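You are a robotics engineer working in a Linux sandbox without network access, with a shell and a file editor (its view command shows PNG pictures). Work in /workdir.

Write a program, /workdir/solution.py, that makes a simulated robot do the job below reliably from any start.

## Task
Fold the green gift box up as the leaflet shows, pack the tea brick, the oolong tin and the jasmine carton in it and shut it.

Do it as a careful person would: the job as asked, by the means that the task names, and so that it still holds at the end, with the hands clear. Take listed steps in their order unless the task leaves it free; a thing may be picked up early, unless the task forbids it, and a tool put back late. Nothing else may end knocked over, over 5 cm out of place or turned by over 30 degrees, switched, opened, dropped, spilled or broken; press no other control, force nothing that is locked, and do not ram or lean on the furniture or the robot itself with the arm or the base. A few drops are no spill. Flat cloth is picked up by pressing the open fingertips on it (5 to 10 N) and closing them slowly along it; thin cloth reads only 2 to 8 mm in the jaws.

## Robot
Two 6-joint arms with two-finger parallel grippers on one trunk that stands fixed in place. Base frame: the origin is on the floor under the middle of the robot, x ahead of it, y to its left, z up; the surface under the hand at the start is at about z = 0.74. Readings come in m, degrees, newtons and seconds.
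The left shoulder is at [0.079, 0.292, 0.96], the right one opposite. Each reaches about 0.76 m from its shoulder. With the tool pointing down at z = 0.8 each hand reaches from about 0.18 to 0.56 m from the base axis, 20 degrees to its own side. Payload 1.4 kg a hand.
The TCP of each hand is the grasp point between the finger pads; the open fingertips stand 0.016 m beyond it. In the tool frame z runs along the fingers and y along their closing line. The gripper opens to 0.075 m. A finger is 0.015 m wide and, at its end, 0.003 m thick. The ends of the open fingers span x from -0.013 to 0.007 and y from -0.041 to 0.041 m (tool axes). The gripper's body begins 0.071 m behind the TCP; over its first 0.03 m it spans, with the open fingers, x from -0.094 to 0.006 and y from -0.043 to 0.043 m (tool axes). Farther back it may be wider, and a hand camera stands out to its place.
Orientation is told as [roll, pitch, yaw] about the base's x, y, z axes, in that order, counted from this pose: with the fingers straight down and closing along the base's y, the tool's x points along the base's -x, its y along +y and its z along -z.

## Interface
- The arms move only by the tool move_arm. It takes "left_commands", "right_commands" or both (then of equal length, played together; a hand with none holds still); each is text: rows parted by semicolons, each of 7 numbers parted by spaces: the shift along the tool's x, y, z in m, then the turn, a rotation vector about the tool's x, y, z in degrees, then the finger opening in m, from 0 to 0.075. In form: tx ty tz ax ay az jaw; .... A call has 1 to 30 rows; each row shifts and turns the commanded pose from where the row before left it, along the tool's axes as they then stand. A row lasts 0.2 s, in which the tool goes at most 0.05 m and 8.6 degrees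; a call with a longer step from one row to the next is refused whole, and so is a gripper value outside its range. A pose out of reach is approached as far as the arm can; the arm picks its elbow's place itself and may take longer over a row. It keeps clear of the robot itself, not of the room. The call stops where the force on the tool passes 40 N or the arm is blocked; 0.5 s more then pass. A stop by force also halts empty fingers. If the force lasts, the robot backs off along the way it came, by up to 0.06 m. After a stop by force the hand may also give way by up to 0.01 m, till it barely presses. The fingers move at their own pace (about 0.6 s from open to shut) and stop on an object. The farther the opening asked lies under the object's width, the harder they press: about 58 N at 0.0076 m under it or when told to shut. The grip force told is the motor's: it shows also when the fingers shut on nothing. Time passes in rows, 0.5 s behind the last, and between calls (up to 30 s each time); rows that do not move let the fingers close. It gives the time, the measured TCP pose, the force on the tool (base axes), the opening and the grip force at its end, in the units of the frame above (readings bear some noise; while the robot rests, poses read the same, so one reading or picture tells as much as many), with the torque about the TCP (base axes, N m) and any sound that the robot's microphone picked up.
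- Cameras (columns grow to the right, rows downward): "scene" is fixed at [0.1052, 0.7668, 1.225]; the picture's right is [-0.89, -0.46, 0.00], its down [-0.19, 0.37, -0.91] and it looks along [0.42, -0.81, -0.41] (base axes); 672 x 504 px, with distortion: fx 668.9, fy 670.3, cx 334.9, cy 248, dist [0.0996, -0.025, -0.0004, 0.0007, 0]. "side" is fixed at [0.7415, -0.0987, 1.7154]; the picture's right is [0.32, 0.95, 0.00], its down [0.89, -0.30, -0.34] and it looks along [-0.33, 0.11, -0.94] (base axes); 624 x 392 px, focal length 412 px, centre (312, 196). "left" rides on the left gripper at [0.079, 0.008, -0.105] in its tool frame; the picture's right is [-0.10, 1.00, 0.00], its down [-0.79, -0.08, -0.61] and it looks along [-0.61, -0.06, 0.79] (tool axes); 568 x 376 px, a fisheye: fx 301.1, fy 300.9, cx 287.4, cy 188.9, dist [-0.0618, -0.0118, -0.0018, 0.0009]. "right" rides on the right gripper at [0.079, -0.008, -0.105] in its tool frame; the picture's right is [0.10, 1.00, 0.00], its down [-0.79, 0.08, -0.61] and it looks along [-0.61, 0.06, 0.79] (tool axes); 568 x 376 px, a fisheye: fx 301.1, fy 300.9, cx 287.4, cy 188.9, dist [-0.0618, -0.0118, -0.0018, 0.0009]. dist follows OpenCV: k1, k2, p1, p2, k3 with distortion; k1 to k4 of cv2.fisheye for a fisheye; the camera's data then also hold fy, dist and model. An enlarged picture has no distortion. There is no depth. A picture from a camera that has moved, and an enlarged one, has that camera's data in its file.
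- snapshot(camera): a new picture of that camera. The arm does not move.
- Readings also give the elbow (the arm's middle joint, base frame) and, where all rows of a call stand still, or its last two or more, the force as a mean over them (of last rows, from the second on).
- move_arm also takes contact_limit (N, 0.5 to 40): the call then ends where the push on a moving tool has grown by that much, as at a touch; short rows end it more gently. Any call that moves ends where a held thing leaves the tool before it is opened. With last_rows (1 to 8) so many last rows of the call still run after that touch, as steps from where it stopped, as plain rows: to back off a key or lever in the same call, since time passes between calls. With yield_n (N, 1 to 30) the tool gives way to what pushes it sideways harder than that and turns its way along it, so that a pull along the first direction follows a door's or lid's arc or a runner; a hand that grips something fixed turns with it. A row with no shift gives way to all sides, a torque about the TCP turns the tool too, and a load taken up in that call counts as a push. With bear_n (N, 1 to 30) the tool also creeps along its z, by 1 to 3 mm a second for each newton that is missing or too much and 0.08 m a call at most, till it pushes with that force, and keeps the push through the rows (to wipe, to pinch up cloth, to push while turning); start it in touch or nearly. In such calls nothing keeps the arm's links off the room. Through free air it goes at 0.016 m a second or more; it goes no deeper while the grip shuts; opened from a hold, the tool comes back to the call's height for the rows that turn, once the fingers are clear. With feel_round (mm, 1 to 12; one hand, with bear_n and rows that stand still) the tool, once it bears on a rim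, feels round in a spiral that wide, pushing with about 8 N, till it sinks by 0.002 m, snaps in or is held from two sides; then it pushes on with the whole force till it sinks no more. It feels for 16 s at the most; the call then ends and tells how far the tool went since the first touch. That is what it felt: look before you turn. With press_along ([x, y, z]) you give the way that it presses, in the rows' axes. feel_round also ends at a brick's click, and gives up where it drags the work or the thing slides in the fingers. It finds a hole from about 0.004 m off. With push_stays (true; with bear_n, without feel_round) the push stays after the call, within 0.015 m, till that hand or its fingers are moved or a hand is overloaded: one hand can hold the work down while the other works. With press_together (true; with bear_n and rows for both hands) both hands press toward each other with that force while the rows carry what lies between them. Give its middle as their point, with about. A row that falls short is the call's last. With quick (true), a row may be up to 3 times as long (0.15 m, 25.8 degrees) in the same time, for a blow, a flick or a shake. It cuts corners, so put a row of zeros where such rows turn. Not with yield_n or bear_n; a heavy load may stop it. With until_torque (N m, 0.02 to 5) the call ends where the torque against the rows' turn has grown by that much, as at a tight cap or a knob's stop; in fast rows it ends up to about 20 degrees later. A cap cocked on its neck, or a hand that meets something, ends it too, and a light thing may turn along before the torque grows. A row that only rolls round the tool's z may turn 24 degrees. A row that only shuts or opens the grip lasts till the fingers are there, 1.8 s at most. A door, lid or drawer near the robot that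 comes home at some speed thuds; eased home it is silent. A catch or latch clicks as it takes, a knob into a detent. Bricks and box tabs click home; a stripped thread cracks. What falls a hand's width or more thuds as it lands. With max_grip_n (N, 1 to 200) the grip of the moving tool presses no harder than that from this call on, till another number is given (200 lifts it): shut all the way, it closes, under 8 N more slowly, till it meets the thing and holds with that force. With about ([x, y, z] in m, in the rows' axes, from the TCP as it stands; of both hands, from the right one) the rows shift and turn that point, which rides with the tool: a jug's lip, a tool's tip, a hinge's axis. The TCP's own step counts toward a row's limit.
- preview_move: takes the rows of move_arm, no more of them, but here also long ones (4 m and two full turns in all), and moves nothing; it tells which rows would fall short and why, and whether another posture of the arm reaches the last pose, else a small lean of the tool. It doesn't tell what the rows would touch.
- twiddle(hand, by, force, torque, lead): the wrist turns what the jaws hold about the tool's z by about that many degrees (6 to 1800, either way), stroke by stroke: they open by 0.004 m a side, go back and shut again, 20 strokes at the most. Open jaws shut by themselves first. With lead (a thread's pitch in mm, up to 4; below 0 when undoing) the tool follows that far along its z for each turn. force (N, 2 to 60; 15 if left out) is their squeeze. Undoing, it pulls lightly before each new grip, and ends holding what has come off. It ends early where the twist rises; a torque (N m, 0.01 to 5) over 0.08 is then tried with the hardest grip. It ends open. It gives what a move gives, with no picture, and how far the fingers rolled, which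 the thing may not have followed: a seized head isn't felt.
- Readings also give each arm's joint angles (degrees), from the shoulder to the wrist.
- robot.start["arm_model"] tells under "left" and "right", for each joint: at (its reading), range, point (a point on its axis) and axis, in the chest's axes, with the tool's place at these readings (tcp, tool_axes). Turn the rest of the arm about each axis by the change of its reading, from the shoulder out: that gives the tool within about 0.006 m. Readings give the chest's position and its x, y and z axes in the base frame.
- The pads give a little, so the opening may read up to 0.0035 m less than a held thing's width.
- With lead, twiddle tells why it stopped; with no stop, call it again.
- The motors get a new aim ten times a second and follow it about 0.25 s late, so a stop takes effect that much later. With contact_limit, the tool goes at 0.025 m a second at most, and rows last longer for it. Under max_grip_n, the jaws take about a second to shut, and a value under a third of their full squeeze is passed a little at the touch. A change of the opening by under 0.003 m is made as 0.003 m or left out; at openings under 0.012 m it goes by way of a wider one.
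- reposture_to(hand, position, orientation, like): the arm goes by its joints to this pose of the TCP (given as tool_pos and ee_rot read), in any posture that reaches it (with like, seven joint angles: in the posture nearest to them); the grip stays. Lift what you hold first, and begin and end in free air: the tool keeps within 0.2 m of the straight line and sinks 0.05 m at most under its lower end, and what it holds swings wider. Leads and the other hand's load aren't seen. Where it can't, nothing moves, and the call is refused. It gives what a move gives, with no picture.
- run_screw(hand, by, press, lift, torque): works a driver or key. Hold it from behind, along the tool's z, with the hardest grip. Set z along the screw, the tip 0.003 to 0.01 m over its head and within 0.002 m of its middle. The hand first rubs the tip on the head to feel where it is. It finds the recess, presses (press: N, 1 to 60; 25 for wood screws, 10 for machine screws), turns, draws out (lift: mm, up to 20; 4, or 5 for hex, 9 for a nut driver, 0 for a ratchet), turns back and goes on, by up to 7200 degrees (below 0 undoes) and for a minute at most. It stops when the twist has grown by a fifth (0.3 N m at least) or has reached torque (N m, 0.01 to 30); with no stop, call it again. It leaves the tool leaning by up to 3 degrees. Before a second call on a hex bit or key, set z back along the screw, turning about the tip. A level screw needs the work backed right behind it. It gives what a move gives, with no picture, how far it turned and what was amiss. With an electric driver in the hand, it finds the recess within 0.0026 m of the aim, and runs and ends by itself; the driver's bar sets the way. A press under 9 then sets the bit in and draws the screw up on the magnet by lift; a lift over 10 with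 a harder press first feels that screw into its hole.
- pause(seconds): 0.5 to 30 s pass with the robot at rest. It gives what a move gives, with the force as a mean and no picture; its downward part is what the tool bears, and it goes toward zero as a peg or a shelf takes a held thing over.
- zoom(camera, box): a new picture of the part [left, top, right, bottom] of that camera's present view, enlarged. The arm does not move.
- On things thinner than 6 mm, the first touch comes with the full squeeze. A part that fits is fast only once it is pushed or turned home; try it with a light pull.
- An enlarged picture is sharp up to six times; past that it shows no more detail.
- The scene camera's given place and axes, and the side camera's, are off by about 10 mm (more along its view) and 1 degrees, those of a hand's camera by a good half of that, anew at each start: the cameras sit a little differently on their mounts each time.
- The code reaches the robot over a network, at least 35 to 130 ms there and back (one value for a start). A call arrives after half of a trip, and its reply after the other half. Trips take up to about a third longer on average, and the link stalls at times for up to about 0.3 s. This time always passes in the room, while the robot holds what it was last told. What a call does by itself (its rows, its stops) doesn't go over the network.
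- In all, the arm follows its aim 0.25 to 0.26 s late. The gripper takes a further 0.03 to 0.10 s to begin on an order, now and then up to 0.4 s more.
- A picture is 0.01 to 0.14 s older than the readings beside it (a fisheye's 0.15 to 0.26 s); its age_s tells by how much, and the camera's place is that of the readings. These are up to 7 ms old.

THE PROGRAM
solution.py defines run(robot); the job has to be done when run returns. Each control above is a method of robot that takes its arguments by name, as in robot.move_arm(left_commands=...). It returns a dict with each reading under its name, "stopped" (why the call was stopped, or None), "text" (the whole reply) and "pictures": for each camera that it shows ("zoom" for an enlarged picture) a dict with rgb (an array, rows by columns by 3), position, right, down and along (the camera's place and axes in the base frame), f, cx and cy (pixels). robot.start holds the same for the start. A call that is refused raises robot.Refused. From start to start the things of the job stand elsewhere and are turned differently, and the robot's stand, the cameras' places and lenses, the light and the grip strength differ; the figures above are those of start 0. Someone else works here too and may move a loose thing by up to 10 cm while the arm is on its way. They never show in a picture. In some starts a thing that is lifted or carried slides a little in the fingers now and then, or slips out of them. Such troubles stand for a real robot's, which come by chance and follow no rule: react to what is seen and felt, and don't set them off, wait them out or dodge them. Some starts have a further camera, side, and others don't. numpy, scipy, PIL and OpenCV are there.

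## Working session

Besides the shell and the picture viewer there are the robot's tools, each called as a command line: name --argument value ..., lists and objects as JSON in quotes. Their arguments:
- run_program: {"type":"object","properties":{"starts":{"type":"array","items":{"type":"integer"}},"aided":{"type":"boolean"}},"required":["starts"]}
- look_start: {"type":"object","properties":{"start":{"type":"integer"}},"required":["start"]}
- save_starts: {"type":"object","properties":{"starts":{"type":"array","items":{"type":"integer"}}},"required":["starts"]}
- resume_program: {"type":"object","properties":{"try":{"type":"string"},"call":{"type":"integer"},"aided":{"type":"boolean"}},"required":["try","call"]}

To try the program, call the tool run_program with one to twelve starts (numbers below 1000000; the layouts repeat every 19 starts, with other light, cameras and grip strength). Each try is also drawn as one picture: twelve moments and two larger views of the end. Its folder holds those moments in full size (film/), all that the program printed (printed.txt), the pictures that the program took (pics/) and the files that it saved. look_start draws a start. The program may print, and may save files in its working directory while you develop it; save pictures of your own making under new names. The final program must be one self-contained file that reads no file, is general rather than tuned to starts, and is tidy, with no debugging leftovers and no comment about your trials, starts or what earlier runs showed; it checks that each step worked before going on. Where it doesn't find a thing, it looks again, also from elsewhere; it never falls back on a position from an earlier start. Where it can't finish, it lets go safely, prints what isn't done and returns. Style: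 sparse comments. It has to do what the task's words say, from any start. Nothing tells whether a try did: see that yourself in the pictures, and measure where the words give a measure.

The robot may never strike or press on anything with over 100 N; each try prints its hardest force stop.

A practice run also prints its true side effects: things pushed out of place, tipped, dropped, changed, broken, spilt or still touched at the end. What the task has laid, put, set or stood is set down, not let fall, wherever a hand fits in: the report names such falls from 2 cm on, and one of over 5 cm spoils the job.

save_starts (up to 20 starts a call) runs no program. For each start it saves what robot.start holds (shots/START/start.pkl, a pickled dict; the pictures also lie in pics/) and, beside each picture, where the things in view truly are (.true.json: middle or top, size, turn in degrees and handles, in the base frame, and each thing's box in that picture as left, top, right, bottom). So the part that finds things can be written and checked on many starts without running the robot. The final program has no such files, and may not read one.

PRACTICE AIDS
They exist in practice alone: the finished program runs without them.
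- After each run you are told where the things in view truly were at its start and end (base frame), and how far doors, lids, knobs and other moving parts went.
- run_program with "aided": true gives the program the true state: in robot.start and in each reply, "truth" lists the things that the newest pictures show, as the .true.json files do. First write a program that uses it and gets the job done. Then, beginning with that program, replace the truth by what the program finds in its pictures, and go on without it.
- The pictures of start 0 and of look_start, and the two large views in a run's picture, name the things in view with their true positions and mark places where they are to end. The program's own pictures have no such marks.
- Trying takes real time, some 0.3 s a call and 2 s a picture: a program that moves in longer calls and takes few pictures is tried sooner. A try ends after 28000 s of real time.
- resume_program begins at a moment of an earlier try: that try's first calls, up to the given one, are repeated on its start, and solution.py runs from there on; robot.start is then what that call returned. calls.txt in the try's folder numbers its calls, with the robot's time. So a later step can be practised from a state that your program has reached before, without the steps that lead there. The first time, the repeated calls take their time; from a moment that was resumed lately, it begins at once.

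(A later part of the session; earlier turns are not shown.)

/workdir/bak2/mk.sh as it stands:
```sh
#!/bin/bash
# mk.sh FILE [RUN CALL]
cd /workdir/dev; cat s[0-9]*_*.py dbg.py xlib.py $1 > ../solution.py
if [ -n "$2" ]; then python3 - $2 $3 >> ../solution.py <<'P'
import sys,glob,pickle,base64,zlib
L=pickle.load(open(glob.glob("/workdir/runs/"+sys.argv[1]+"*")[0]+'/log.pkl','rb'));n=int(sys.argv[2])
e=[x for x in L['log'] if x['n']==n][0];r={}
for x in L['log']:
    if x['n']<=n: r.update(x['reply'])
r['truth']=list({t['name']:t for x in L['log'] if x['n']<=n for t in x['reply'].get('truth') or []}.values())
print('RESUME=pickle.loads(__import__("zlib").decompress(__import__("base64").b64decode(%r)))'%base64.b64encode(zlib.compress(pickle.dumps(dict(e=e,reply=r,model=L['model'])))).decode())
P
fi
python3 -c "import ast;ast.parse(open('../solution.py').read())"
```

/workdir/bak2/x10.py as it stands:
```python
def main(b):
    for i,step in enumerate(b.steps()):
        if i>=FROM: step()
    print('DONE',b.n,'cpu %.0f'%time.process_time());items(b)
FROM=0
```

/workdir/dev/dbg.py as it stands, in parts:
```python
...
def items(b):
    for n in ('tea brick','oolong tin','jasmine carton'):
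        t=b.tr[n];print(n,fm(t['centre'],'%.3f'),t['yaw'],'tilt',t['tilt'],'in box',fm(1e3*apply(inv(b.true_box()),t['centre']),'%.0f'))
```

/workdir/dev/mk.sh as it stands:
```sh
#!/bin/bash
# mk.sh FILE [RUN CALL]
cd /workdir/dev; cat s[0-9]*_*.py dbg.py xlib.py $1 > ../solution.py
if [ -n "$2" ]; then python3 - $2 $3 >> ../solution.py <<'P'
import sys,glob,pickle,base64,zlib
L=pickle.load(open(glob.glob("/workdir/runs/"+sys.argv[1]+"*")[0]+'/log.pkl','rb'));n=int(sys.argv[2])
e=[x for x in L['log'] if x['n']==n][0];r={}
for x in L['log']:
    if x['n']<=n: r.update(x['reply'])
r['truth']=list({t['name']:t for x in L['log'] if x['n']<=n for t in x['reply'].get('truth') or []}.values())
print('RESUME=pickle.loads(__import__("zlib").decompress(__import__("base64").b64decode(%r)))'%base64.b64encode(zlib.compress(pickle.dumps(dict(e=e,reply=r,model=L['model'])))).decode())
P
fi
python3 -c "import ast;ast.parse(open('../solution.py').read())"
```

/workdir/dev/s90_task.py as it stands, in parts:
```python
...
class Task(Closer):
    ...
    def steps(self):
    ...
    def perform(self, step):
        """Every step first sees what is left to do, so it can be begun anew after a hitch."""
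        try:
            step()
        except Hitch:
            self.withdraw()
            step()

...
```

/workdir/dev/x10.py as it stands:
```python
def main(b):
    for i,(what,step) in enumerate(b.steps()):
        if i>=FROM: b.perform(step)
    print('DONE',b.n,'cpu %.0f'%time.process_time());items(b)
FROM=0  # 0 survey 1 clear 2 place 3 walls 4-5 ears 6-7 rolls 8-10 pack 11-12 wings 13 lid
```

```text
truly, at the end (base frame, m): green gift box middle [0.36, -0.01, 0.742], turned -88.0 degrees; green gift box inside top [0.364, -0.01, 0.743], turned -88.0 degrees; oolong tin middle [0.364, -0.001, 0.754], turned 86.0 degrees; jasmine carton middle [0.363, -0.054, 0.754], turned -89.0 degrees; green gift box right wall top middle [0.363, -0.1, 0.8], turned to 80.9 degrees (shut 90.0, open 0.0); green gift box left wall top middle [0.357, 0.08, 0.799], turned to 95.0 degrees (shut 90.0, open 0.0); green gift box right front ear middle [0.332, -0.101, 0.769], turned to 89.5 degrees (shut 90.0, open 0.0); green gift box right outer wall middle [0.363, -0.103, 0.771], turned to 89.6 degrees (shut 90.0, open 0.0); green gift box right lid wing middle [0.363, -0.09, 0.776], turned to 94.4 degrees (shut 90.0, open 0.0); green gift box right inner wall middle [0.363, -0.096, 0.772], turned to 98.3 degrees (shut 90.0, open 0.0); green gift box left outer wall middle [0.357, 0.084, 0.771], turned to 89.6 degrees (shut 90.0, open 0.0); green gift box left lid wing middle [0.358, 0.072, 0.776], turned to 91.7 degrees (shut 90.0, open 0.0); green gift box left front ear middle [0.326, 0.079, 0.769], turned to 89.5 degrees (shut 90.0, open 0.0); green gift box left inner wall middle [0.357, 0.077, 0.77], turned to 85.3 degrees (shut 90.0, open 0.0); green gift box right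 back ear middle [0.393, -0.099, 0.769], turned to 89.5 degrees (shut 90.0, open 0.0); green gift box left back ear middle [0.387, 0.081, 0.769], turned to 89.5 degrees (shut 90.0, open 0.0)
truly, parts that move: green gift box right back ear turns from 90 (shut) to 0 (open) degrees: 0 at the start, -41.8 to 148.1 on the way, 89.5 at the end; green gift box right outer wall turns from 90 (shut) to 0 (open) degrees: -0 at the start, -0 to 90.5 on the way, 89.6 at the end; green gift box back wall turns from 90 (shut) to 0 (open) degrees: -0 at the start, -0 to 150.2 on the way, 91 at the end; green gift box right wall top turns from 90 (shut) to 0 (open) degrees: 0 at the start, 0 to 98.8 on the way, 80.9 at the end; green gift box left inner wall turns from 90 (shut) to 0 (open) degrees: 0 at the start, 0 to 108.3 on the way, 85.3 at the end; green gift box right inner wall turns from 90 (shut) to 0 (open) degrees: 0 at the start, 0 to 109.4 on the way, 98.3 at the end; green gift box right lid wing turns from 90 (shut) to 0 (open) degrees: 0 at the start, 0 to 159.5 on the way, 94.4 at the end; green gift box left wall top turns from 90 (shut) to 0 (open) degrees: 0 at the start, 0 to 99.5 on the way, 95 at the end
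The box is folded, packed and shut.

start 79: the program ran to its end; ended at 1107 s after 625 calls; force stops 0; side effects: none; picture: runs/082_start79/film.png
truly, at the start (base frame, m): green gift box middle [0.275, -0.103, 0.741], turned -87.0 degrees; tea brick middle [0.497, 0.197, 0.75], turned -110.0 degrees; green gift box inside top [0.279, -0.103, 0.743], turned -87.0 degrees; oolong tin middle [0.391, 0.18, 0.751], turned -169.0 degrees; jasmine carton middle [0.386, -0.366, 0.751], turned -69.0 degrees; green gift box right back ear middle [0.362, -0.213, 0.741], turned to 0.0 degrees (shut 90.0, open 0.0); green gift box right outer wall middle [0.281, -0.225, 0.741], turned to -0.0 degrees (shut 90.0, open 0.0); green gift box right wall top middle [0.282, -0.258, 0.741], turned to 0.0 degrees (shut 90.0, open 0.0); green gift box right inner wall middle [0.283, -0.289, 0.741], turned to 0.0 degrees (shut 90.0, open 0.0); green gift box right lid wing middle [0.445, -0.199, 0.741], turned to 0.0 degrees (shut 90.0, open 0.0); green gift box back wall middle [0.358, -0.099, 0.741], turned to -0.0 degrees (shut 90.0, open 0.0); green gift box right front ear middle [0.199, -0.22, 0.741], turned to -0.0 degrees (shut 90.0, open 0.0); green gift box lid middle [0.439, -0.096, 0.741], turned to -0.0 degrees (shut 90.0, open 0.0); green gift box front wall middle [0.192, -0.107, 0.741], turned to 0.0 degrees (shut 90.0, open 0.0); green gift box tuck flap middle [0.517, -0.092, 0.741], turned to -0.0 degrees (shut 90.0, open 0.0); green gift box left back ear middle [0.351, 0.014, 0.741], turned to 0.0 degrees (shut 90.0, open 0.0)
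truly, at the end (base frame, m): green gift box middle [0.37, -0.004, 0.742], turned -85.0 degrees; tea brick middle [0.376, 0.046, 0.753], turned -96.0 degrees; green gift box inside top [0.374, -0.004, 0.743], turned -85.0 degrees; oolong tin middle [0.38, 0.003, 0.754], turned -93.0 degrees; jasmine carton middle [0.379, -0.048, 0.754], turned -85.0 degrees; green gift box right wall top middle [0.377, -0.094, 0.8], turned to 83.0 degrees (shut 90.0, open 0.0); green gift box left wall top middle [0.363, 0.086, 0.799], turned to 95.0 degrees (shut 90.0, open 0.0); green gift box right front ear middle [0.346, -0.096, 0.769], turned to 89.5 degrees (shut 90.0, open 0.0); green gift box right outer wall middle [0.377, -0.097, 0.771], turned to 89.6 degrees (shut 90.0, open 0.0); green gift box right lid wing middle [0.377, -0.085, 0.776], turned to 92.8 degrees (shut 90.0, open 0.0); green gift box right inner wall middle [0.377, -0.09, 0.772], turned to 96.2 degrees (shut 90.0, open 0.0); green gift box left outer wall middle [0.362, 0.089, 0.771], turned to 89.6 degrees (shut 90.0, open 0.0); green gift box left lid wing middle [0.364, 0.077, 0.776], turned to 91.9 degrees (shut 90.0, open 0.0); green gift box left front ear middle [0.332, 0.083, 0.769], turned to 89.5 degrees (shut 90.0, open 0.0); green gift box left inner wall middle [0.363, 0.082, 0.77], turned to 85.1 degrees (shut 90.0, open 0.0); green gift box left back ear middle [0.392, 0.088, 0.769], turned to 89.5 degrees (shut 90.0, open 0.0)
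truly, parts that move: green gift box right back ear turns from 90 (shut) to 0 (open) degrees: 0 at the start, -54.7 to 147.8 on the way, 89.5 at the end; green gift box right outer wall turns from 90 (shut) to 0 (open) degrees: -0 at the start, -0 to 90.4 on the way, 89.6 at the end; green gift box right wall top turns from 90 (shut) to 0 (open) degrees: 0 at the start, 0 to 99.2 on the way, 83 at the end; green gift box right inner wall turns from 90 (shut) to 0 (open) degrees: 0 at the start, -0.1 to 109.2 on the way, 96.2 at the end; green gift box right lid wing turns from 90 (shut) to 0 (open) degrees: 0 at the start, 0 to 156.8 on the way, 92.8 at the end; green gift box back wall turns from 90 (shut) to 0 (open) degrees: -0 at the start, -0 to 153.8 on the way, 91 at the end; green gift box right front ear turns from 90 (shut) to 0 (open) degrees: -0 at the start, -27.1 to 146 on the way, 89.5 at the end; green gift box lid turns from 90 (shut) to 0 (open) degrees: -0 at the start, -32.4 to 91.5 on the way, 91.5 at the end
The box is folded, packed and shut.

start 80: the program ran to its end; ended at 1168 s after 666 calls; force stops 1, the hardest at 40 N; side effects: none; picture: runs/082_start80/film.png
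truly, at the start (base frame, m): green gift box middle [0.373, 0.059, 0.741], turned -157.0 degrees; tea brick middle [0.244, 0.307, 0.75], turned 79.0 degrees; green gift box inside top [0.374, 0.055, 0.743], turned -157.0 degrees; oolong tin middle [0.358, 0.473, 0.751], turned 177.0 degrees; jasmine carton middle [0.255, -0.301, 0.751], turned 59.0 degrees; green gift box left front ear middle [0.445, 0.179, 0.741], turned to -0.0 degrees (shut 90.0, open 0.0); green gift box front wall middle [0.34, 0.135, 0.741], turned to 0.0 degrees (shut 90.0, open 0.0); green gift box right lid wing middle [0.344, -0.134, 0.741], turned to 0.0 degrees (shut 90.0, open 0.0); green gift box left outer wall middle [0.485, 0.107, 0.741], turned to -0.0 degrees (shut 90.0, open 0.0); green gift box left wall top middle [0.515, 0.12, 0.741], turned to 0.0 degrees (shut 90.0, open 0.0); green gift box left inner wall middle [0.544, 0.133, 0.741], turned to 0.0 degrees (shut 90.0, open 0.0); green gift box tuck flap middle [0.469, -0.163, 0.741], turned to -0.0 degrees (shut 90.0, open 0.0); green gift box right front ear middle [0.236, 0.088, 0.741], turned to -0.0 degrees (shut 90.0, open 0.0); green gift box right back ear middle [0.301, -0.062, 0.741], turned to 0.0 degrees (shut 90.0, open 0.0); green gift box lid middle [0.438, -0.092, 0.741], turned to -0.0 degrees (shut 90.0, open 0.0); green gift box left back ear middle [0.51, 0.029, 0.741], turned to 0.0 degrees (shut 90.0, open 0.0)
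truly, at the end (base frame, m): green gift box middle [0.373, -0.005, 0.741], turned -90.0 degrees; tea brick middle [0.388, 0.046, 0.753], turned 79.0 degrees; green gift box inside top [0.377, -0.005, 0.743], turned -90.0 degrees; oolong tin middle [0.377, 0.007, 0.754], turned 79.0 degrees; jasmine carton middle [0.373, -0.049, 0.754], turned 89.0 degrees; green gift box left wall top middle [0.374, 0.085, 0.799], turned to 94.9 degrees (shut 90.0, open 0.0); green gift box right wall top middle [0.373, -0.095, 0.8], turned to 81.2 degrees (shut 90.0, open 0.0); green gift box left outer wall middle [0.374, 0.088, 0.771], turned to 89.6 degrees (shut 90.0, open 0.0); green gift box left front ear middle [0.343, 0.085, 0.769], turned to 89.5 degrees (shut 90.0, open 0.0); green gift box left lid wing middle [0.375, 0.077, 0.776], turned to 89.8 degrees (shut 90.0, open 0.0); green gift box right front ear middle [0.342, -0.095, 0.769], turned to 89.5 degrees (shut 90.0, open 0.0); green gift box right outer wall middle [0.373, -0.099, 0.771], turned to 89.6 degrees (shut 90.0, open 0.0); green gift box left inner wall middle [0.374, 0.082, 0.77], turned to 85.2 degrees (shut 90.0, open 0.0); green gift box right lid wing middle [0.374, -0.086, 0.776], turned to 93.8 degrees (shut 90.0, open 0.0); green gift box right inner wall middle [0.373, -0.092, 0.772], turned to 98.0 degrees (shut 90.0, open 0.0); green gift box left back ear middle [0.404, 0.085, 0.769], turned to 89.5 degrees (shut 90.0, open 0.0)
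truly, parts that move: green gift box left front ear turns from 90 (shut) to 0 (open) degrees: -0 at the start, -26 to 148 on the way, 89.5 at the end; green gift box front wall turns from 90 (shut) to 0 (open) degrees: 0 at the start, 0 to 147.4 on the way, 89.4 at the end; green gift box right lid wing turns from 90 (shut) to 0 (open) degrees: 0 at the start, 0 to 158.5 on the way, 93.8 at the end; green gift box left outer wall turns from 90 (shut) to 0 (open) degrees: -0 at the start, -0 to 90.4 on the way, 89.6 at the end; green gift box left wall top turns from 90 (shut) to 0 (open) degrees: 0 at the start, 0 to 98.7 on the way, 94.9 at the end; green gift box left inner wall turns from 90 (shut) to 0 (open) degrees: 0 at the start, 0 to 111.2 on the way, 85.2 at the end; green gift box tuck flap turns from 90 (shut) to 0 (open) degrees: -0 at the start, -0 to 117.4 on the way, 88.1 at the end; green gift box right front ear turns from 90 (shut) to 0 (open) degrees: -0 at the start, -26 to 146 on the way, 89.5 at the end
The box is folded, packed and shut.

start 81: the program ran to its end; ended at 1303 s after 745 calls; force stops 2, the hardest at 40 N; side effects: none; picture: runs/082_start81/film.png
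truly, at the start (base frame, m): green gift box middle [0.446, 0.052, 0.741], turned -73.0 degrees; tea brick middle [0.381, 0.357, 0.75], turned 10.0 degrees; green gift box inside top [0.45, 0.053, 0.743], turned -73.0 degrees; oolong tin middle [0.604, 0.382, 0.751], turned 175.0 degrees; jasmine carton middle [0.427, -0.235, 0.751], turned 30.0 degrees; green gift box left inner wall middle [0.392, 0.231, 0.741], turned to 0.0 degrees (shut 90.0, open 0.0); green gift box left wall top middle [0.401, 0.2, 0.741], turned to 0.0 degrees (shut 90.0, open 0.0); green gift box left front ear middle [0.335, 0.137, 0.741], turned to -0.0 degrees (shut 90.0, open 0.0); green gift box left outer wall middle [0.41, 0.169, 0.741], turned to -0.0 degrees (shut 90.0, open 0.0); green gift box left back ear middle [0.491, 0.185, 0.741], turned to 0.0 degrees (shut 90.0, open 0.0); green gift box front wall middle [0.367, 0.028, 0.741], turned to 0.0 degrees (shut 90.0, open 0.0); green gift box left lid wing middle [0.574, 0.199, 0.741], turned to 0.0 degrees (shut 90.0, open 0.0); green gift box back wall middle [0.526, 0.076, 0.741], turned to -0.0 degrees (shut 90.0, open 0.0); green gift box right inner wall middle [0.501, -0.126, 0.741], turned to 0.0 degrees (shut 90.0, open 0.0); green gift box lid middle [0.604, 0.1, 0.741], turned to -0.0 degrees (shut 90.0, open 0.0); green gift box right front ear middle [0.401, -0.08, 0.741], turned to -0.0 degrees (shut 90.0, open 0.0)
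truly, at the end (base frame, m): green gift box middle [0.353, -0.007, 0.741], turned -91.0 degrees; tea brick middle [0.392, 0.392, 0.75], turned 87.0 degrees; green gift box inside top [0.357, -0.007, 0.743], turned -91.0 degrees; oolong tin middle [0.503, 0.388, 0.751], turned 87.0 degrees; jasmine carton middle [0.413, -0.461, 0.751], turned 87.0 degrees; green gift box left lid wing middle [0.411, 0.095, 0.853], turned to 0.1 degrees (shut 90.0, open 0.0); green gift box right lid wing middle [0.406, -0.111, 0.853], turned to 0.8 degrees (shut 90.0, open 0.0); green gift box left inner wall middle [0.355, 0.098, 0.805], turned to 85.7 degrees (shut 90.0, open 0.0); green gift box tuck flap middle [0.404, -0.008, 0.929], turned to 14.9 degrees (shut 90.0, open 0.0); green gift box left wall top middle [0.356, 0.123, 0.79], turned to 18.8 degrees (shut 90.0, open 0.0); green gift box right wall top middle [0.351, -0.097, 0.8], turned to 88.9 degrees (shut 90.0, open 0.0); green gift box left outer wall middle [0.355, 0.104, 0.764], turned to 51.8 degrees (shut 90.0, open 0.0); green gift box left front ear middle [0.325, 0.084, 0.769], turned to 88.6 degrees (shut 90.0, open 0.0); green gift box right outer wall middle [0.351, -0.1, 0.771], turned to 89.5 degrees (shut 90.0, open 0.0); green gift box lid middle [0.409, -0.008, 0.852], turned to -1.2 degrees (shut 90.0, open 0.0); green gift box right front ear middle [0.321, -0.096, 0.769], turned to 89.5 degrees (shut 90.0, open 0.0)
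truly, parts that move: green gift box left inner wall turns from 90 (shut) to 0 (open) degrees: 0 at the start, -7.6 to 143 on the way, 85.7 at the end; green gift box left wall top turns from 90 (shut) to 0 (open) degrees: 0 at the start, -9.3 to 96.8 on the way, 18.8 at the end; green gift box left front ear turns from 90 (shut) to 0 (open) degrees: -0 at the start, -27.6 to 152 on the way, 88.6 at the end; green gift box left outer wall turns from 90 (shut) to 0 (open) degrees: -0 at the start, -0 to 90.6 on the way, 51.8 at the end; green gift box left back ear turns from 90 (shut) to 0 (open) degrees: 0 at the start, -50.1 to 147.9 on the way, 87.5 at the end; green gift box front wall turns from 90 (shut) to 0 (open) degrees: 0 at the start, 0 to 148 on the way, 90.4 at the end; green gift box left lid wing turns from 90 (shut) to 0 (open) degrees: 0 at the start, 0 to 0.1 on the way, 0.1 at the end; green gift box back wall turns from 90 (shut) to 0 (open) degrees: -0 at the start, -0 to 152.5 on the way, 89.6 at the end
Stopped: a side wall is not locked. Not done: roll and lock the left wall, pack the tea brick, pack the oolong tin, pack the jasmine carton, fold the right wing, fold the left wing, shut the lid

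start 82: the program ran to its end; ended at 1099 s after 623 calls; force stops 0; side effects: none; picture: runs/082_start82/film.png
truly, at the start (base frame, m): green gift box middle [0.408, -0.1, 0.741], turned 159.0 degrees; tea brick middle [0.309, 0.184, 0.75], turned -125.0 degrees; green gift box inside top [0.407, -0.103, 0.743], turned 159.0 degrees; oolong tin middle [0.491, 0.21, 0.751], turned -126.0 degrees; jasmine carton middle [0.468, -0.433, 0.751], turned -38.0 degrees; green gift box right front ear middle [0.332, 0.018, 0.741], turned to -0.0 degrees (shut 90.0, open 0.0); green gift box right wall top middle [0.264, -0.044, 0.741], turned to 0.0 degrees (shut 90.0, open 0.0); green gift box right back ear middle [0.273, -0.135, 0.741], turned to 0.0 degrees (shut 90.0, open 0.0); green gift box right inner wall middle [0.234, -0.032, 0.741], turned to 0.0 degrees (shut 90.0, open 0.0); green gift box right outer wall middle [0.294, -0.055, 0.741], turned to -0.0 degrees (shut 90.0, open 0.0); green gift box right lid wing middle [0.252, -0.216, 0.741], turned to 0.0 degrees (shut 90.0, open 0.0); green gift box front wall middle [0.438, -0.022, 0.741], turned to 0.0 degrees (shut 90.0, open 0.0); green gift box back wall middle [0.378, -0.177, 0.741], turned to -0.0 degrees (shut 90.0, open 0.0); green gift box lid middle [0.349, -0.253, 0.741], turned to -0.0 degrees (shut 90.0, open 0.0); green gift box tuck flap middle [0.321, -0.325, 0.741], turned to -0.0 degrees (shut 90.0, open 0.0); green gift box left lid wing middle [0.445, -0.291, 0.741], turned to 0.0 degrees (shut 90.0, open 0.0)
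truly, at the end (base frame, m): green gift box middle [0.382, -0.008, 0.741], turned -88.0 degrees; tea brick middle [0.391, 0.044, 0.753], turned -96.0 degrees; green gift box inside top [0.386, -0.008, 0.743], turned -88.0 degrees; oolong tin middle [0.389, -0.001, 0.754], turned -94.0 degrees; jasmine carton middle [0.385, -0.052, 0.754], turned -88.0 degrees; green gift box left wall top middle [0.379, 0.082, 0.799], turned to 94.9 degrees (shut 90.0, open 0.0); green gift box right wall top middle [0.385, -0.098, 0.8], turned to 81.7 degrees (shut 90.0, open 0.0); green gift box left outer wall middle [0.379, 0.085, 0.771], turned to 89.6 degrees (shut 90.0, open 0.0); green gift box left lid wing middle [0.38, 0.072, 0.776], turned to 94.9 degrees (shut 90.0, open 0.0); green gift box right front ear middle [0.355, -0.099, 0.769], turned to 89.5 degrees (shut 90.0, open 0.0); green gift box left front ear middle [0.348, 0.081, 0.769], turned to 89.5 degrees (shut 90.0, open 0.0); green gift box right outer wall middle [0.385, -0.101, 0.771], turned to 89.6 degrees (shut 90.0, open 0.0); green gift box left inner wall middle [0.379, 0.079, 0.77], turned to 85.1 degrees (shut 90.0, open 0.0); green gift box right lid wing middle [0.386, -0.088, 0.776], turned to 94.1 degrees (shut 90.0, open 0.0); green gift box right inner wall middle [0.385, -0.094, 0.772], turned to 97.6 degrees (shut 90.0, open 0.0); green gift box left back ear middle [0.409, 0.083, 0.769], turned to 89.5 degrees (shut 90.0, open 0.0)
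truly, parts that move: green gift box right front ear turns from 90 (shut) to 0 (open) degrees: -0 at the start, -27.2 to 145.5 on the way, 89.5 at the end; green gift box right wall top turns from 90 (shut) to 0 (open) degrees: 0 at the start, 0 to 97.2 on the way, 81.7 at the end; green gift box right back ear turns from 90 (shut) to 0 (open) degrees: 0 at the start, -37.5 to 149.4 on the way, 89.5 at the end; green gift box right inner wall turns from 90 (shut) to 0 (open) degrees: 0 at the start, 0 to 111.8 on the way, 97.6 at the end; green gift box right outer wall turns from 90 (shut) to 0 (open) degrees: -0 at the start, -0 to 90.5 on the way, 89.6 at the end; green gift box right lid wing turns from 90 (shut) to 0 (open) degrees: 0 at the start, 0 to 159.2 on the way, 94.1 at the end; green gift box front wall turns from 90 (shut) to 0 (open) degrees: 0 at the start, 0 to 147.8 on the way, 89.3 at the end; green gift box back wall turns from 90 (shut) to 0 (open) degrees: -0 at the start, -0 to 149.2 on the way, 91 at the end
The box is folded, packed and shut.

start 83: the program ran to its end; ended at 1138 s after 638 calls; force stops 0; side effects: none; picture: runs/082_start83/film.png
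truly, at the start (base frame, m): green gift box middle [0.433, 0.088, 0.741], turned -45.0 degrees; tea brick middle [0.288, 0.392, 0.75], turned -87.0 degrees; green gift box inside top [0.436, 0.091, 0.743], turned -45.0 degrees; oolong tin middle [0.515, 0.418, 0.751], turned 96.0 degrees; jasmine carton middle [0.51, -0.273, 0.751], turned -119.0 degrees; green gift box left inner wall middle [0.302, 0.221, 0.741], turned to 0.0 degrees (shut 90.0, open 0.0); green gift box left wall top middle [0.325, 0.198, 0.741], turned to 0.0 degrees (shut 90.0, open 0.0); green gift box left outer wall middle [0.347, 0.175, 0.741], turned to -0.0 degrees (shut 90.0, open 0.0); green gift box left back ear middle [0.412, 0.226, 0.741], turned to 0.0 degrees (shut 90.0, open 0.0); green gift box left front ear middle [0.295, 0.112, 0.741], turned to -0.0 degrees (shut 90.0, open 0.0); green gift box front wall middle [0.374, 0.03, 0.741], turned to 0.0 degrees (shut 90.0, open 0.0); green gift box left lid wing middle [0.478, 0.277, 0.741], turned to 0.0 degrees (shut 90.0, open 0.0); green gift box back wall middle [0.492, 0.146, 0.741], turned to -0.0 degrees (shut 90.0, open 0.0); green gift box right front ear middle [0.455, -0.05, 0.741], turned to -0.0 degrees (shut 90.0, open 0.0); green gift box lid middle [0.55, 0.203, 0.741], turned to -0.0 degrees (shut 90.0, open 0.0); green gift box right outer wall middle [0.519, 0.001, 0.741], turned to -0.0 degrees (shut 90.0, open 0.0)
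truly, at the end (base frame, m): green gift box middle [0.362, -0.005, 0.741], turned -89.0 degrees; tea brick middle [0.372, 0.046, 0.753], turned -100.0 degrees; oolong tin middle [0.368, 0.003, 0.754], turned 84.0 degrees; jasmine carton middle [0.359, -0.048, 0.754], turned -89.0 degrees; green gift box right wall top middle [0.364, -0.095, 0.8], turned to 81.4 degrees (shut 90.0, open 0.0); green gift box left wall top middle [0.36, 0.085, 0.799], turned to 93.6 degrees (shut 90.0, open 0.0); green gift box left outer wall middle [0.36, 0.089, 0.771], turned to 89.5 degrees (shut 90.0, open 0.0); green gift box left front ear middle [0.33, 0.085, 0.769], turned to 89.5 degrees (shut 90.0, open 0.0); green gift box left lid wing middle [0.361, 0.077, 0.776], turned to 90.9 degrees (shut 90.0, open 0.0); green gift box right front ear middle [0.333, -0.096, 0.769], turned to 89.5 degrees (shut 90.0, open 0.0); green gift box right outer wall middle [0.364, -0.098, 0.771], turned to 89.6 degrees (shut 90.0, open 0.0); green gift box right lid wing middle [0.365, -0.086, 0.776], turned to 91.2 degrees (shut 90.0, open 0.0); green gift box right inner wall middle [0.364, -0.091, 0.772], turned to 97.8 degrees (shut 90.0, open 0.0); green gift box left inner wall middle [0.36, 0.082, 0.771], turned to 85.7 degrees (shut 90.0, open 0.0); green gift box left back ear middle [0.39, 0.086, 0.769], turned to 89.5 degrees (shut 90.0, open 0.0); green gift box right back ear middle [0.394, -0.094, 0.769], turned to 89.5 degrees (shut 90.0, open 0.0)
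truly, parts that move: green gift box left inner wall turns from 90 (shut) to 0 (open) degrees: 0 at the start, 0 to 109.7 on the way, 85.7 at the end; green gift box left wall top turns from 90 (shut) to 0 (open) degrees: 0 at the start, -0.1 to 98.8 on the way, 93.6 at the end; green gift box left outer wall turns from 90 (shut) to 0 (open) degrees: -0 at the start, -0.1 to 90.5 on the way, 89.5 at the end; green gift box left back ear turns from 90 (shut) to 0 (open) degrees: 0 at the start, -50.1 to 146.2 on the way, 89.5 at the end; green gift box left front ear turns from 90 (shut) to 0 (open) degrees: -0 at the start, -28.7 to 150.3 on the way, 89.5 at the end; green gift box front wall turns from 90 (shut) to 0 (open) degrees: 0 at the start, -0.3 to 148.8 on the way, 89.3 at the end; green gift box left lid wing turns from 90 (shut) to 0 (open) degrees: 0 at the start, 0 to 153.9 on the way, 90.9 at the end; green gift box back wall turns from 90 (shut) to 0 (open) degrees: -0 at the start, -0 to 152.5 on the way, 91 at the end
The box is folded, packed and shut.

start 84: the program ran to its end; ended at 1166 s after 670 calls; force stops 0; side effects: none; picture: runs/082_start84/film.png
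truly, at the start (base frame, m): green gift box middle [0.427, 0.009, 0.741], turned -89.0 degrees; tea brick middle [0.618, 0.309, 0.75], turned -127.0 degrees; green gift box inside top [0.431, 0.009, 0.743], turned -89.0 degrees; oolong tin middle [0.34, 0.336, 0.751], turned 2.0 degrees; jasmine carton middle [0.609, -0.303, 0.751], turned -91.0 degrees; green gift box right front ear middle [0.348, -0.106, 0.741], turned to -0.0 degrees (shut 90.0, open 0.0); green gift box front wall middle [0.344, 0.008, 0.741], turned to 0.0 degrees (shut 90.0, open 0.0); green gift box right outer wall middle [0.429, -0.113, 0.741], turned to -0.0 degrees (shut 90.0, open 0.0); green gift box right wall top middle [0.43, -0.145, 0.741], turned to 0.0 degrees (shut 90.0, open 0.0); green gift box right inner wall middle [0.43, -0.177, 0.741], turned to 0.0 degrees (shut 90.0, open 0.0); green gift box left inner wall middle [0.424, 0.196, 0.741], turned to 0.0 degrees (shut 90.0, open 0.0); green gift box left front ear middle [0.343, 0.121, 0.741], turned to -0.0 degrees (shut 90.0, open 0.0); green gift box left wall top middle [0.424, 0.164, 0.741], turned to 0.0 degrees (shut 90.0, open 0.0); green gift box right back ear middle [0.511, -0.103, 0.741], turned to 0.0 degrees (shut 90.0, open 0.0); green gift box left outer wall middle [0.425, 0.132, 0.741], turned to -0.0 degrees (shut 90.0, open 0.0); green gift box back wall middle [0.51, 0.011, 0.741], turned to -0.0 degrees (shut 90.0, open 0.0)
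truly, at the end (base frame, m): green gift box middle [0.353, -0.014, 0.741], turned -89.0 degrees; tea brick middle [0.361, 0.038, 0.753], turned -96.0 degrees; green gift box inside top [0.357, -0.014, 0.743], turned -89.0 degrees; oolong tin middle [0.359, -0.005, 0.754], turned 84.0 degrees; jasmine carton middle [0.348, -0.058, 0.754], turned -91.0 degrees; green gift box right wall top middle [0.354, -0.104, 0.8], turned to 82.5 degrees (shut 90.0, open 0.0); green gift box left wall top middle [0.351, 0.076, 0.799], turned to 93.6 degrees (shut 90.0, open 0.0); green gift box right front ear middle [0.324, -0.104, 0.769], turned to 89.5 degrees (shut 90.0, open 0.0); green gift box right outer wall middle [0.354, -0.107, 0.771], turned to 89.6 degrees (shut 90.0, open 0.0); green gift box right lid wing middle [0.355, -0.096, 0.776], turned to 90.6 degrees (shut 90.0, open 0.0); green gift box right inner wall middle [0.354, -0.1, 0.772], turned to 96.7 degrees (shut 90.0, open 0.0); green gift box left outer wall middle [0.351, 0.08, 0.771], turned to 89.5 degrees (shut 90.0, open 0.0); green gift box left front ear middle [0.321, 0.076, 0.769], turned to 89.5 degrees (shut 90.0, open 0.0); green gift box left lid wing middle [0.352, 0.068, 0.776], turned to 91.0 degrees (shut 90.0, open 0.0); green gift box left inner wall middle [0.352, 0.073, 0.771], turned to 85.6 degrees (shut 90.0, open 0.0); green gift box left back ear middle [0.381, 0.077, 0.769], turned to 89.5 degrees (shut 90.0, open 0.0)
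truly, parts that move: green gift box right front ear turns from 90 (shut) to 0 (open) degrees: -0 at the start, -27.8 to 147.5 on the way, 89.5 at the end; green gift box front wall turns from 90 (shut) to 0 (open) degrees: 0 at the start, 0 to 148.5 on the way, 89.3 at the end; green gift box right outer wall turns from 90 (shut) to 0 (open) degrees: -0 at the start, -0 to 90.4 on the way, 89.6 at the end; green gift box right wall top turns from 90 (shut) to 0 (open) degrees: 0 at the start, 0 to 99.4 on the way, 82.5 at the end; green gift box right inner wall turns from 90 (shut) to 0 (open) degrees: 0 at the start, 0 to 110.7 on the way, 96.7 at the end; green gift box left inner wall turns from 90 (shut) to 0 (open) degrees: 0 at the start, 0 to 111.4 on the way, 85.6 at the end; green gift box left front ear turns from 90 (shut) to 0 (open) degrees: -0 at the start, -27.8 to 149.7 on the way, 89.5 at the end; green gift box left wall top turns from 90 (shut) to 0 (open) degrees: 0 at the start, 0 to 99.5 on the way, 93.6 at the end
The box is folded, packed and shut.
```

```bash
cd /workdir/dev; cp ../solution.py ../bak4/solution_clean_082.py; head -c 1500 ../runs/082_start81/calls.txt; echo; grep -n -i -E "stop|force" ../runs/082_start81/calls.txt | cut -c1-200 | head; wc -l ../runs/082_start81/calls.txt; ls ../runs/082_start81/pics | tail -40 | tr '\n' ' '; ./mk.sh x10.py
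```

```text
1 1.9 s move_arm
2 3.9 s move_arm
3 5.3 s pause
4 5.4 s snapshot
5 5.5 s snapshot
6 5.6 s snapshot
7 10.8 s move_arm
8 12.3 s pause
9 12.3 s snapshot
10 14.6 s move_arm
11 16.0 s pause
12 16.1 s snapshot
13 18.1 s move_arm
14 19.5 s pause
15 19.6 s snapshot
16 22.1 s move_arm
17 26.4 s move_arm
18 27.8 s pause
19 27.9 s snapshot
20 30.1 s move_arm
21 31.5 s pause
22 31.6 s snapshot
23 35.5 s move_arm
24 36.9 s pause
25 37.0 s snapshot
26 39.7 s move_arm
27 41.1 s pause
28 41.2 s snapshot
29 41.3 s snapshot
30 43.1 s snapshot
31 43.2 s snapshot
32 45.7 s zoom
33 48.2 s zoom
34 50.8 s zoom
35 57.2 s move_arm
36 58.6 s pause
37 58.7 s snapshot
38 60.3 s move_arm
39 61.9 s move_arm
40 62.7 s move_arm
41 64.7 s move_arm
42 68.2 s move_arm
43 69.8 s move_arm
44 71.2 s move_arm
45 72.8 s move_arm
46 73.9 s move_arm
47 75.3 s pause
48 75.4 s snapshot
49 79.2 s move_arm
50 80.6 s pause
51 80.7 s snapshot
52 82.0 s move_arm
53 83.5 s pause
54 83.6 s snapshot
55 85.5 s move_arm
56 86.9 s move_arm
57 87.8 s move_arm
58 90.0 s move_arm
59 93.4 s move_arm
60 94.8 s move_arm
61 96.3 s move_arm
62 97.9 s move_arm
63 99.2 s move_arm
64 100.7 s pause
65 100.8 s snapshot
66 104.9 s move_arm
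67 106.3 s pause
68 106.4 s snapshot
69 108.3 s move_arm
70 109.8 s move_arm
71 110.6 s move_arm
72 112.8 s move_arm
73 116.3 s move_arm
74 117.7 s move_arm
75 119.1 s move_arm
76 120.7 s move_arm
77 122.1 s move_arm
78 123.5 s pause
79 123.6 s snapshot
80 126.2 s move_arm
81 128.7 s move_arm
82 130.1 s paus
745 ../runs/082_start81/calls.txt
604_left.json 604_left.png 605_right.json 605_right.png 606_zoom.json 606_zoom.png 607_zoom.json 607_zoom.png 664_left.json 664_left.png 665_right.json 665_right.png 666_zoom.json 666_zoom.png 667_zoom.json 667_zoom.png 725_left.json 725_left.png 726_right.json 726_right.png 727_zoom.json 727_zoom.png 728_zoom.json 728_zoom.png 764_left.json 764_left.png 765_right.json 765_right.png 766_zoom.json 766_zoom.png 767_zoom.json 767_zoom.png 803_left.json 803_left.png 804_right.json 804_right.png 805_zoom.json 805_zoom.png 806_zoom.json 806_zoom.png 
```

View /workdir/runs/082_start81/film.png

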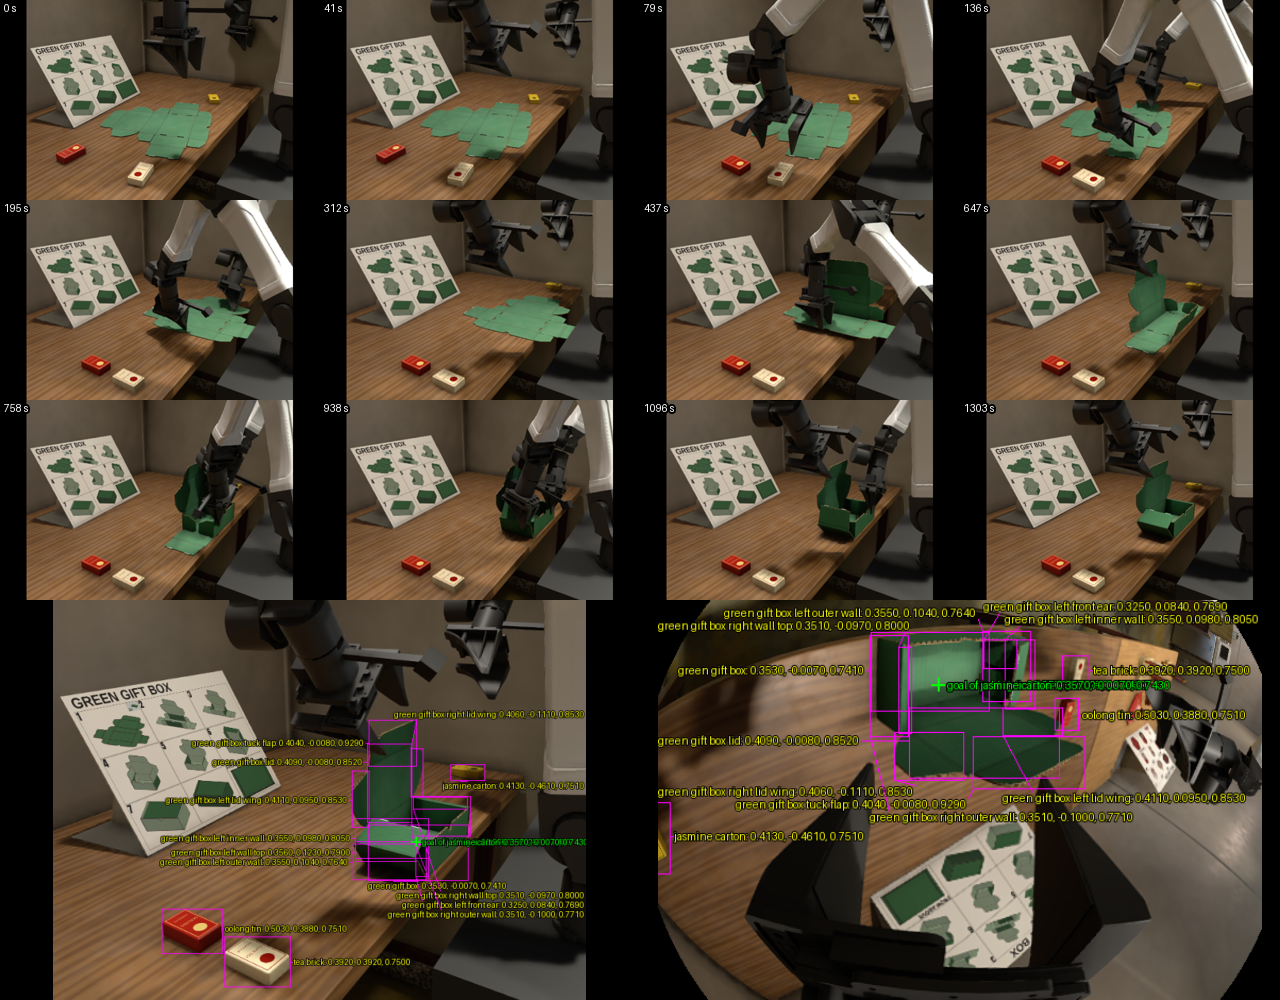

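```bash
cd /workdir/dev; cat > x10.py <<'E'
def main(b):
    for i,(what,step) in enumerate(b.steps()):
        if FROM<=i<=TO: b.perform(step)
    print('DONE',b.n,'cpu %.0f'%time.process_time())
    if TO>7: items(b)
FROM,TO=0,7  # 0 survey 1 clear 2 place 3 walls 4-5 ears 6-7 rolls 8-10 pack 11-12 wings 13 lid
E
./mk.sh x10.py; cat s20_box.py
```

```text
# Box frame: origin on the table under the middle of the base, x to the right, y toward the lid.
HALF = 0.0015


def card_panels():
    """name: (parent, point on the crease, crease axis, outline on the flat blank)."""
    def across_x(half):
        return half + [(-x, y) for x, y in half[::-1]]

    def across_y(half):
        return half + [(x, -y) for x, y in half[::-1]]

    front = [(90, -54), (90, -111.5), (10.7, -111.5), (9.3, -106.2), (5.3, -102.2), (0.1, -100.8)]
    tuck = [(77, 216.2), (77, 247), (75.5, 254.7), (71.1, 261.1), (64.7, 265.5), (57, 267)]
    ear = [(90, 57.3), (135.5, 57.3), (139.2, 61), (139.2, 93.5), (114.2, 107.8), (90, 109.3)]
    wing = [(82, 113.9), (90.4, 115.3), (97.8, 118.8), (105.5, 124.5), (114, 133.7), (122.2, 144.6),
            (130.3, 158.4), (130.3, 192), (82, 208.5)]
    cut = {'base': (None, (0, 0), X, across_x([(93, -54), (93, 54)])),
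           'front': ('base', (0, -54), -X, across_x(front)),
           'back': ('base', (0, 54), X, across_x([(90, 54), (90, 112)])),
           'lid': ('back', (0, 112), X, across_x([(82, 112), (82, 216.2)])),
           'tuck': ('lid', (0, 216.2), X, across_x(tuck))}
    sides = {'front ear': ('front', 90, [(x, -y) for x, y in ear]),
             'back ear': ('back', 90, ear),
             'outer': ('base', 93, across_y([(93, 54), (98, 55), (151.3, 55)])),
             'top': ('outer', 151.3, across_y([(151.3, 51.2), (158, 50.9)])),
             'inner': ('top', 158, across_y([(158, 50.9), (213, 48.2)])),
             'wing': ('lid', 82, wing)}
    for name, (parent, crease, outline) in sides.items():
        for side in (-1, 1):
            middle = side * crease, (outline[0][1] + outline[-1][1]) / 2
            cut[name, side] = (parent if parent in cut else (parent, side), middle, -side * Y,
                               [(side * x, y) for x, y in outline])
    panels = {}
    for name, (parent, crease, axis, outline) in cut.items():
        outline = np.array(outline, np.float32) / 1000
        if cv2.contourArea(outline, True) < 0:
            outline = outline[::-1].copy()
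        panels[name] = (parent, np.r_[np.array(crease) / 1000, HALF], axis, outline)
    return panels


PANELS = card_panels()
NAMES = list(PANELS)
SLOTS = [np.array([(84, 16.7), (84, 39.5), (88.7, 39.5), (88.7, 16.7)])[::sx * sy] * (sx, sy) / 1000
         for sx in (1, -1) for sy in (1, -1)]
CENTROID = np.array([0, 0.055, 0])


def panel_frames(angles):
    """For each panel, what takes its points from the flat blank to the box frame."""
    frames = {'base': np.eye(4)}
    for name, (parent, crease, axis, _) in PANELS.items():
        if parent:
            R = rot(axis, angles.get(name, 0.))
            frames[name] = frames[parent] @ pose(R, crease - R @ crease)
    return frames


def edge_samples(step=0.003):
    """Points along all outlines: their panel, the panel across the edge (-1 if cut), place, direction."""
    rows = []
    for i, name in enumerate(NAMES):
        for loop in [PANELS[name][3]] + (SLOTS if name == 'base' else []):
            for a, b in zip(loop, np.roll(loop, -1, 0)):
                count, d = int(round(np.linalg.norm(b - a) / step)), unit(b - a)
                for p in a + np.outer(np.arange(count) + 0.5, b - a) / max(count, 1):
                    beyond = float(p[0] + d[1] * 5e-4), float(p[1] - d[0] * 5e-4)
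                    across = [j for j, other in enumerate(NAMES)
                              if j != i and cv2.pointPolygonTest(PANELS[other][3], beyond, False) > 0]
                    rows.append((i, (across + [-1])[0], *p, HALF, *d, 0))
    rows = np.array(rows)
    return rows[:, 0].astype(int), rows[:, 1].astype(int), rows[:, 2:5], rows[:, 5:8]


EDGE_PANEL, EDGE_ACROSS, EDGE_POINT, EDGE_DIR = edge_samples()


def box_points(angles, step=0.008):
    """Points all over the panels, in the box frame."""
    frames, points = panel_frames(angles), []
    for name, (*_, outline) in PANELS.items():
        low, high = outline.min(0), outline.max(0)
        grid = np.stack(np.meshgrid(*[np.linspace(a, b, int((b - a) / step) + 2) for a, b in zip(low, high)]), -1).reshape(-1, 2)
        grid = grid[[cv2.pointPolygonTest(outline, (float(x), float(y)), True) > -0.003 for x, y in grid]]
        points.append(apply(frames[name], np.c_[grid, np.full(len(grid), HALF)]))
    return np.concatenate(points)


class Crease:
    """A crease in the base frame. Angles count from the unfolded panel, x along the crease."""

    def __init__(self, box, name, angles):
        parent, point, axis, _ = PANELS[name]
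        frame = box @ panel_frames(angles)[parent]
        self.origin, self.up = apply(frame, point), frame[:3, 2]
        axis = frame[:3, :3] @ axis
        self.out, self.ahead = np.cross(self.up, axis), axis * np.sign(axis @ (1, 0, 1))

    def ray(self, angle):
        return np.cos(np.radians(angle)) * self.out + np.sin(np.radians(angle)) * self.up

    def point(self, angle, radius, x=0., outside=0.):
        return self.origin + radius * self.ray(angle) - outside * self.ray(angle + 90) + x * self.ahead

    def angle(self, p):
        return (np.degrees(np.arctan2((p - self.origin) @ self.up, (p - self.origin) @ self.out)) + 90) % 360 - 90

    def radius(self, p):
        return np.linalg.norm(np.cross(p - self.origin, self.ahead))

    def astride(self, angle, pitch=0.):
        """Tool axes with a finger on either face of the panel, the wrist drawn toward the robot by pitch."""
        return attitude(self.ahead * np.tan(np.radians(pitch)) - self.ray(angle), -self.ahead)
```

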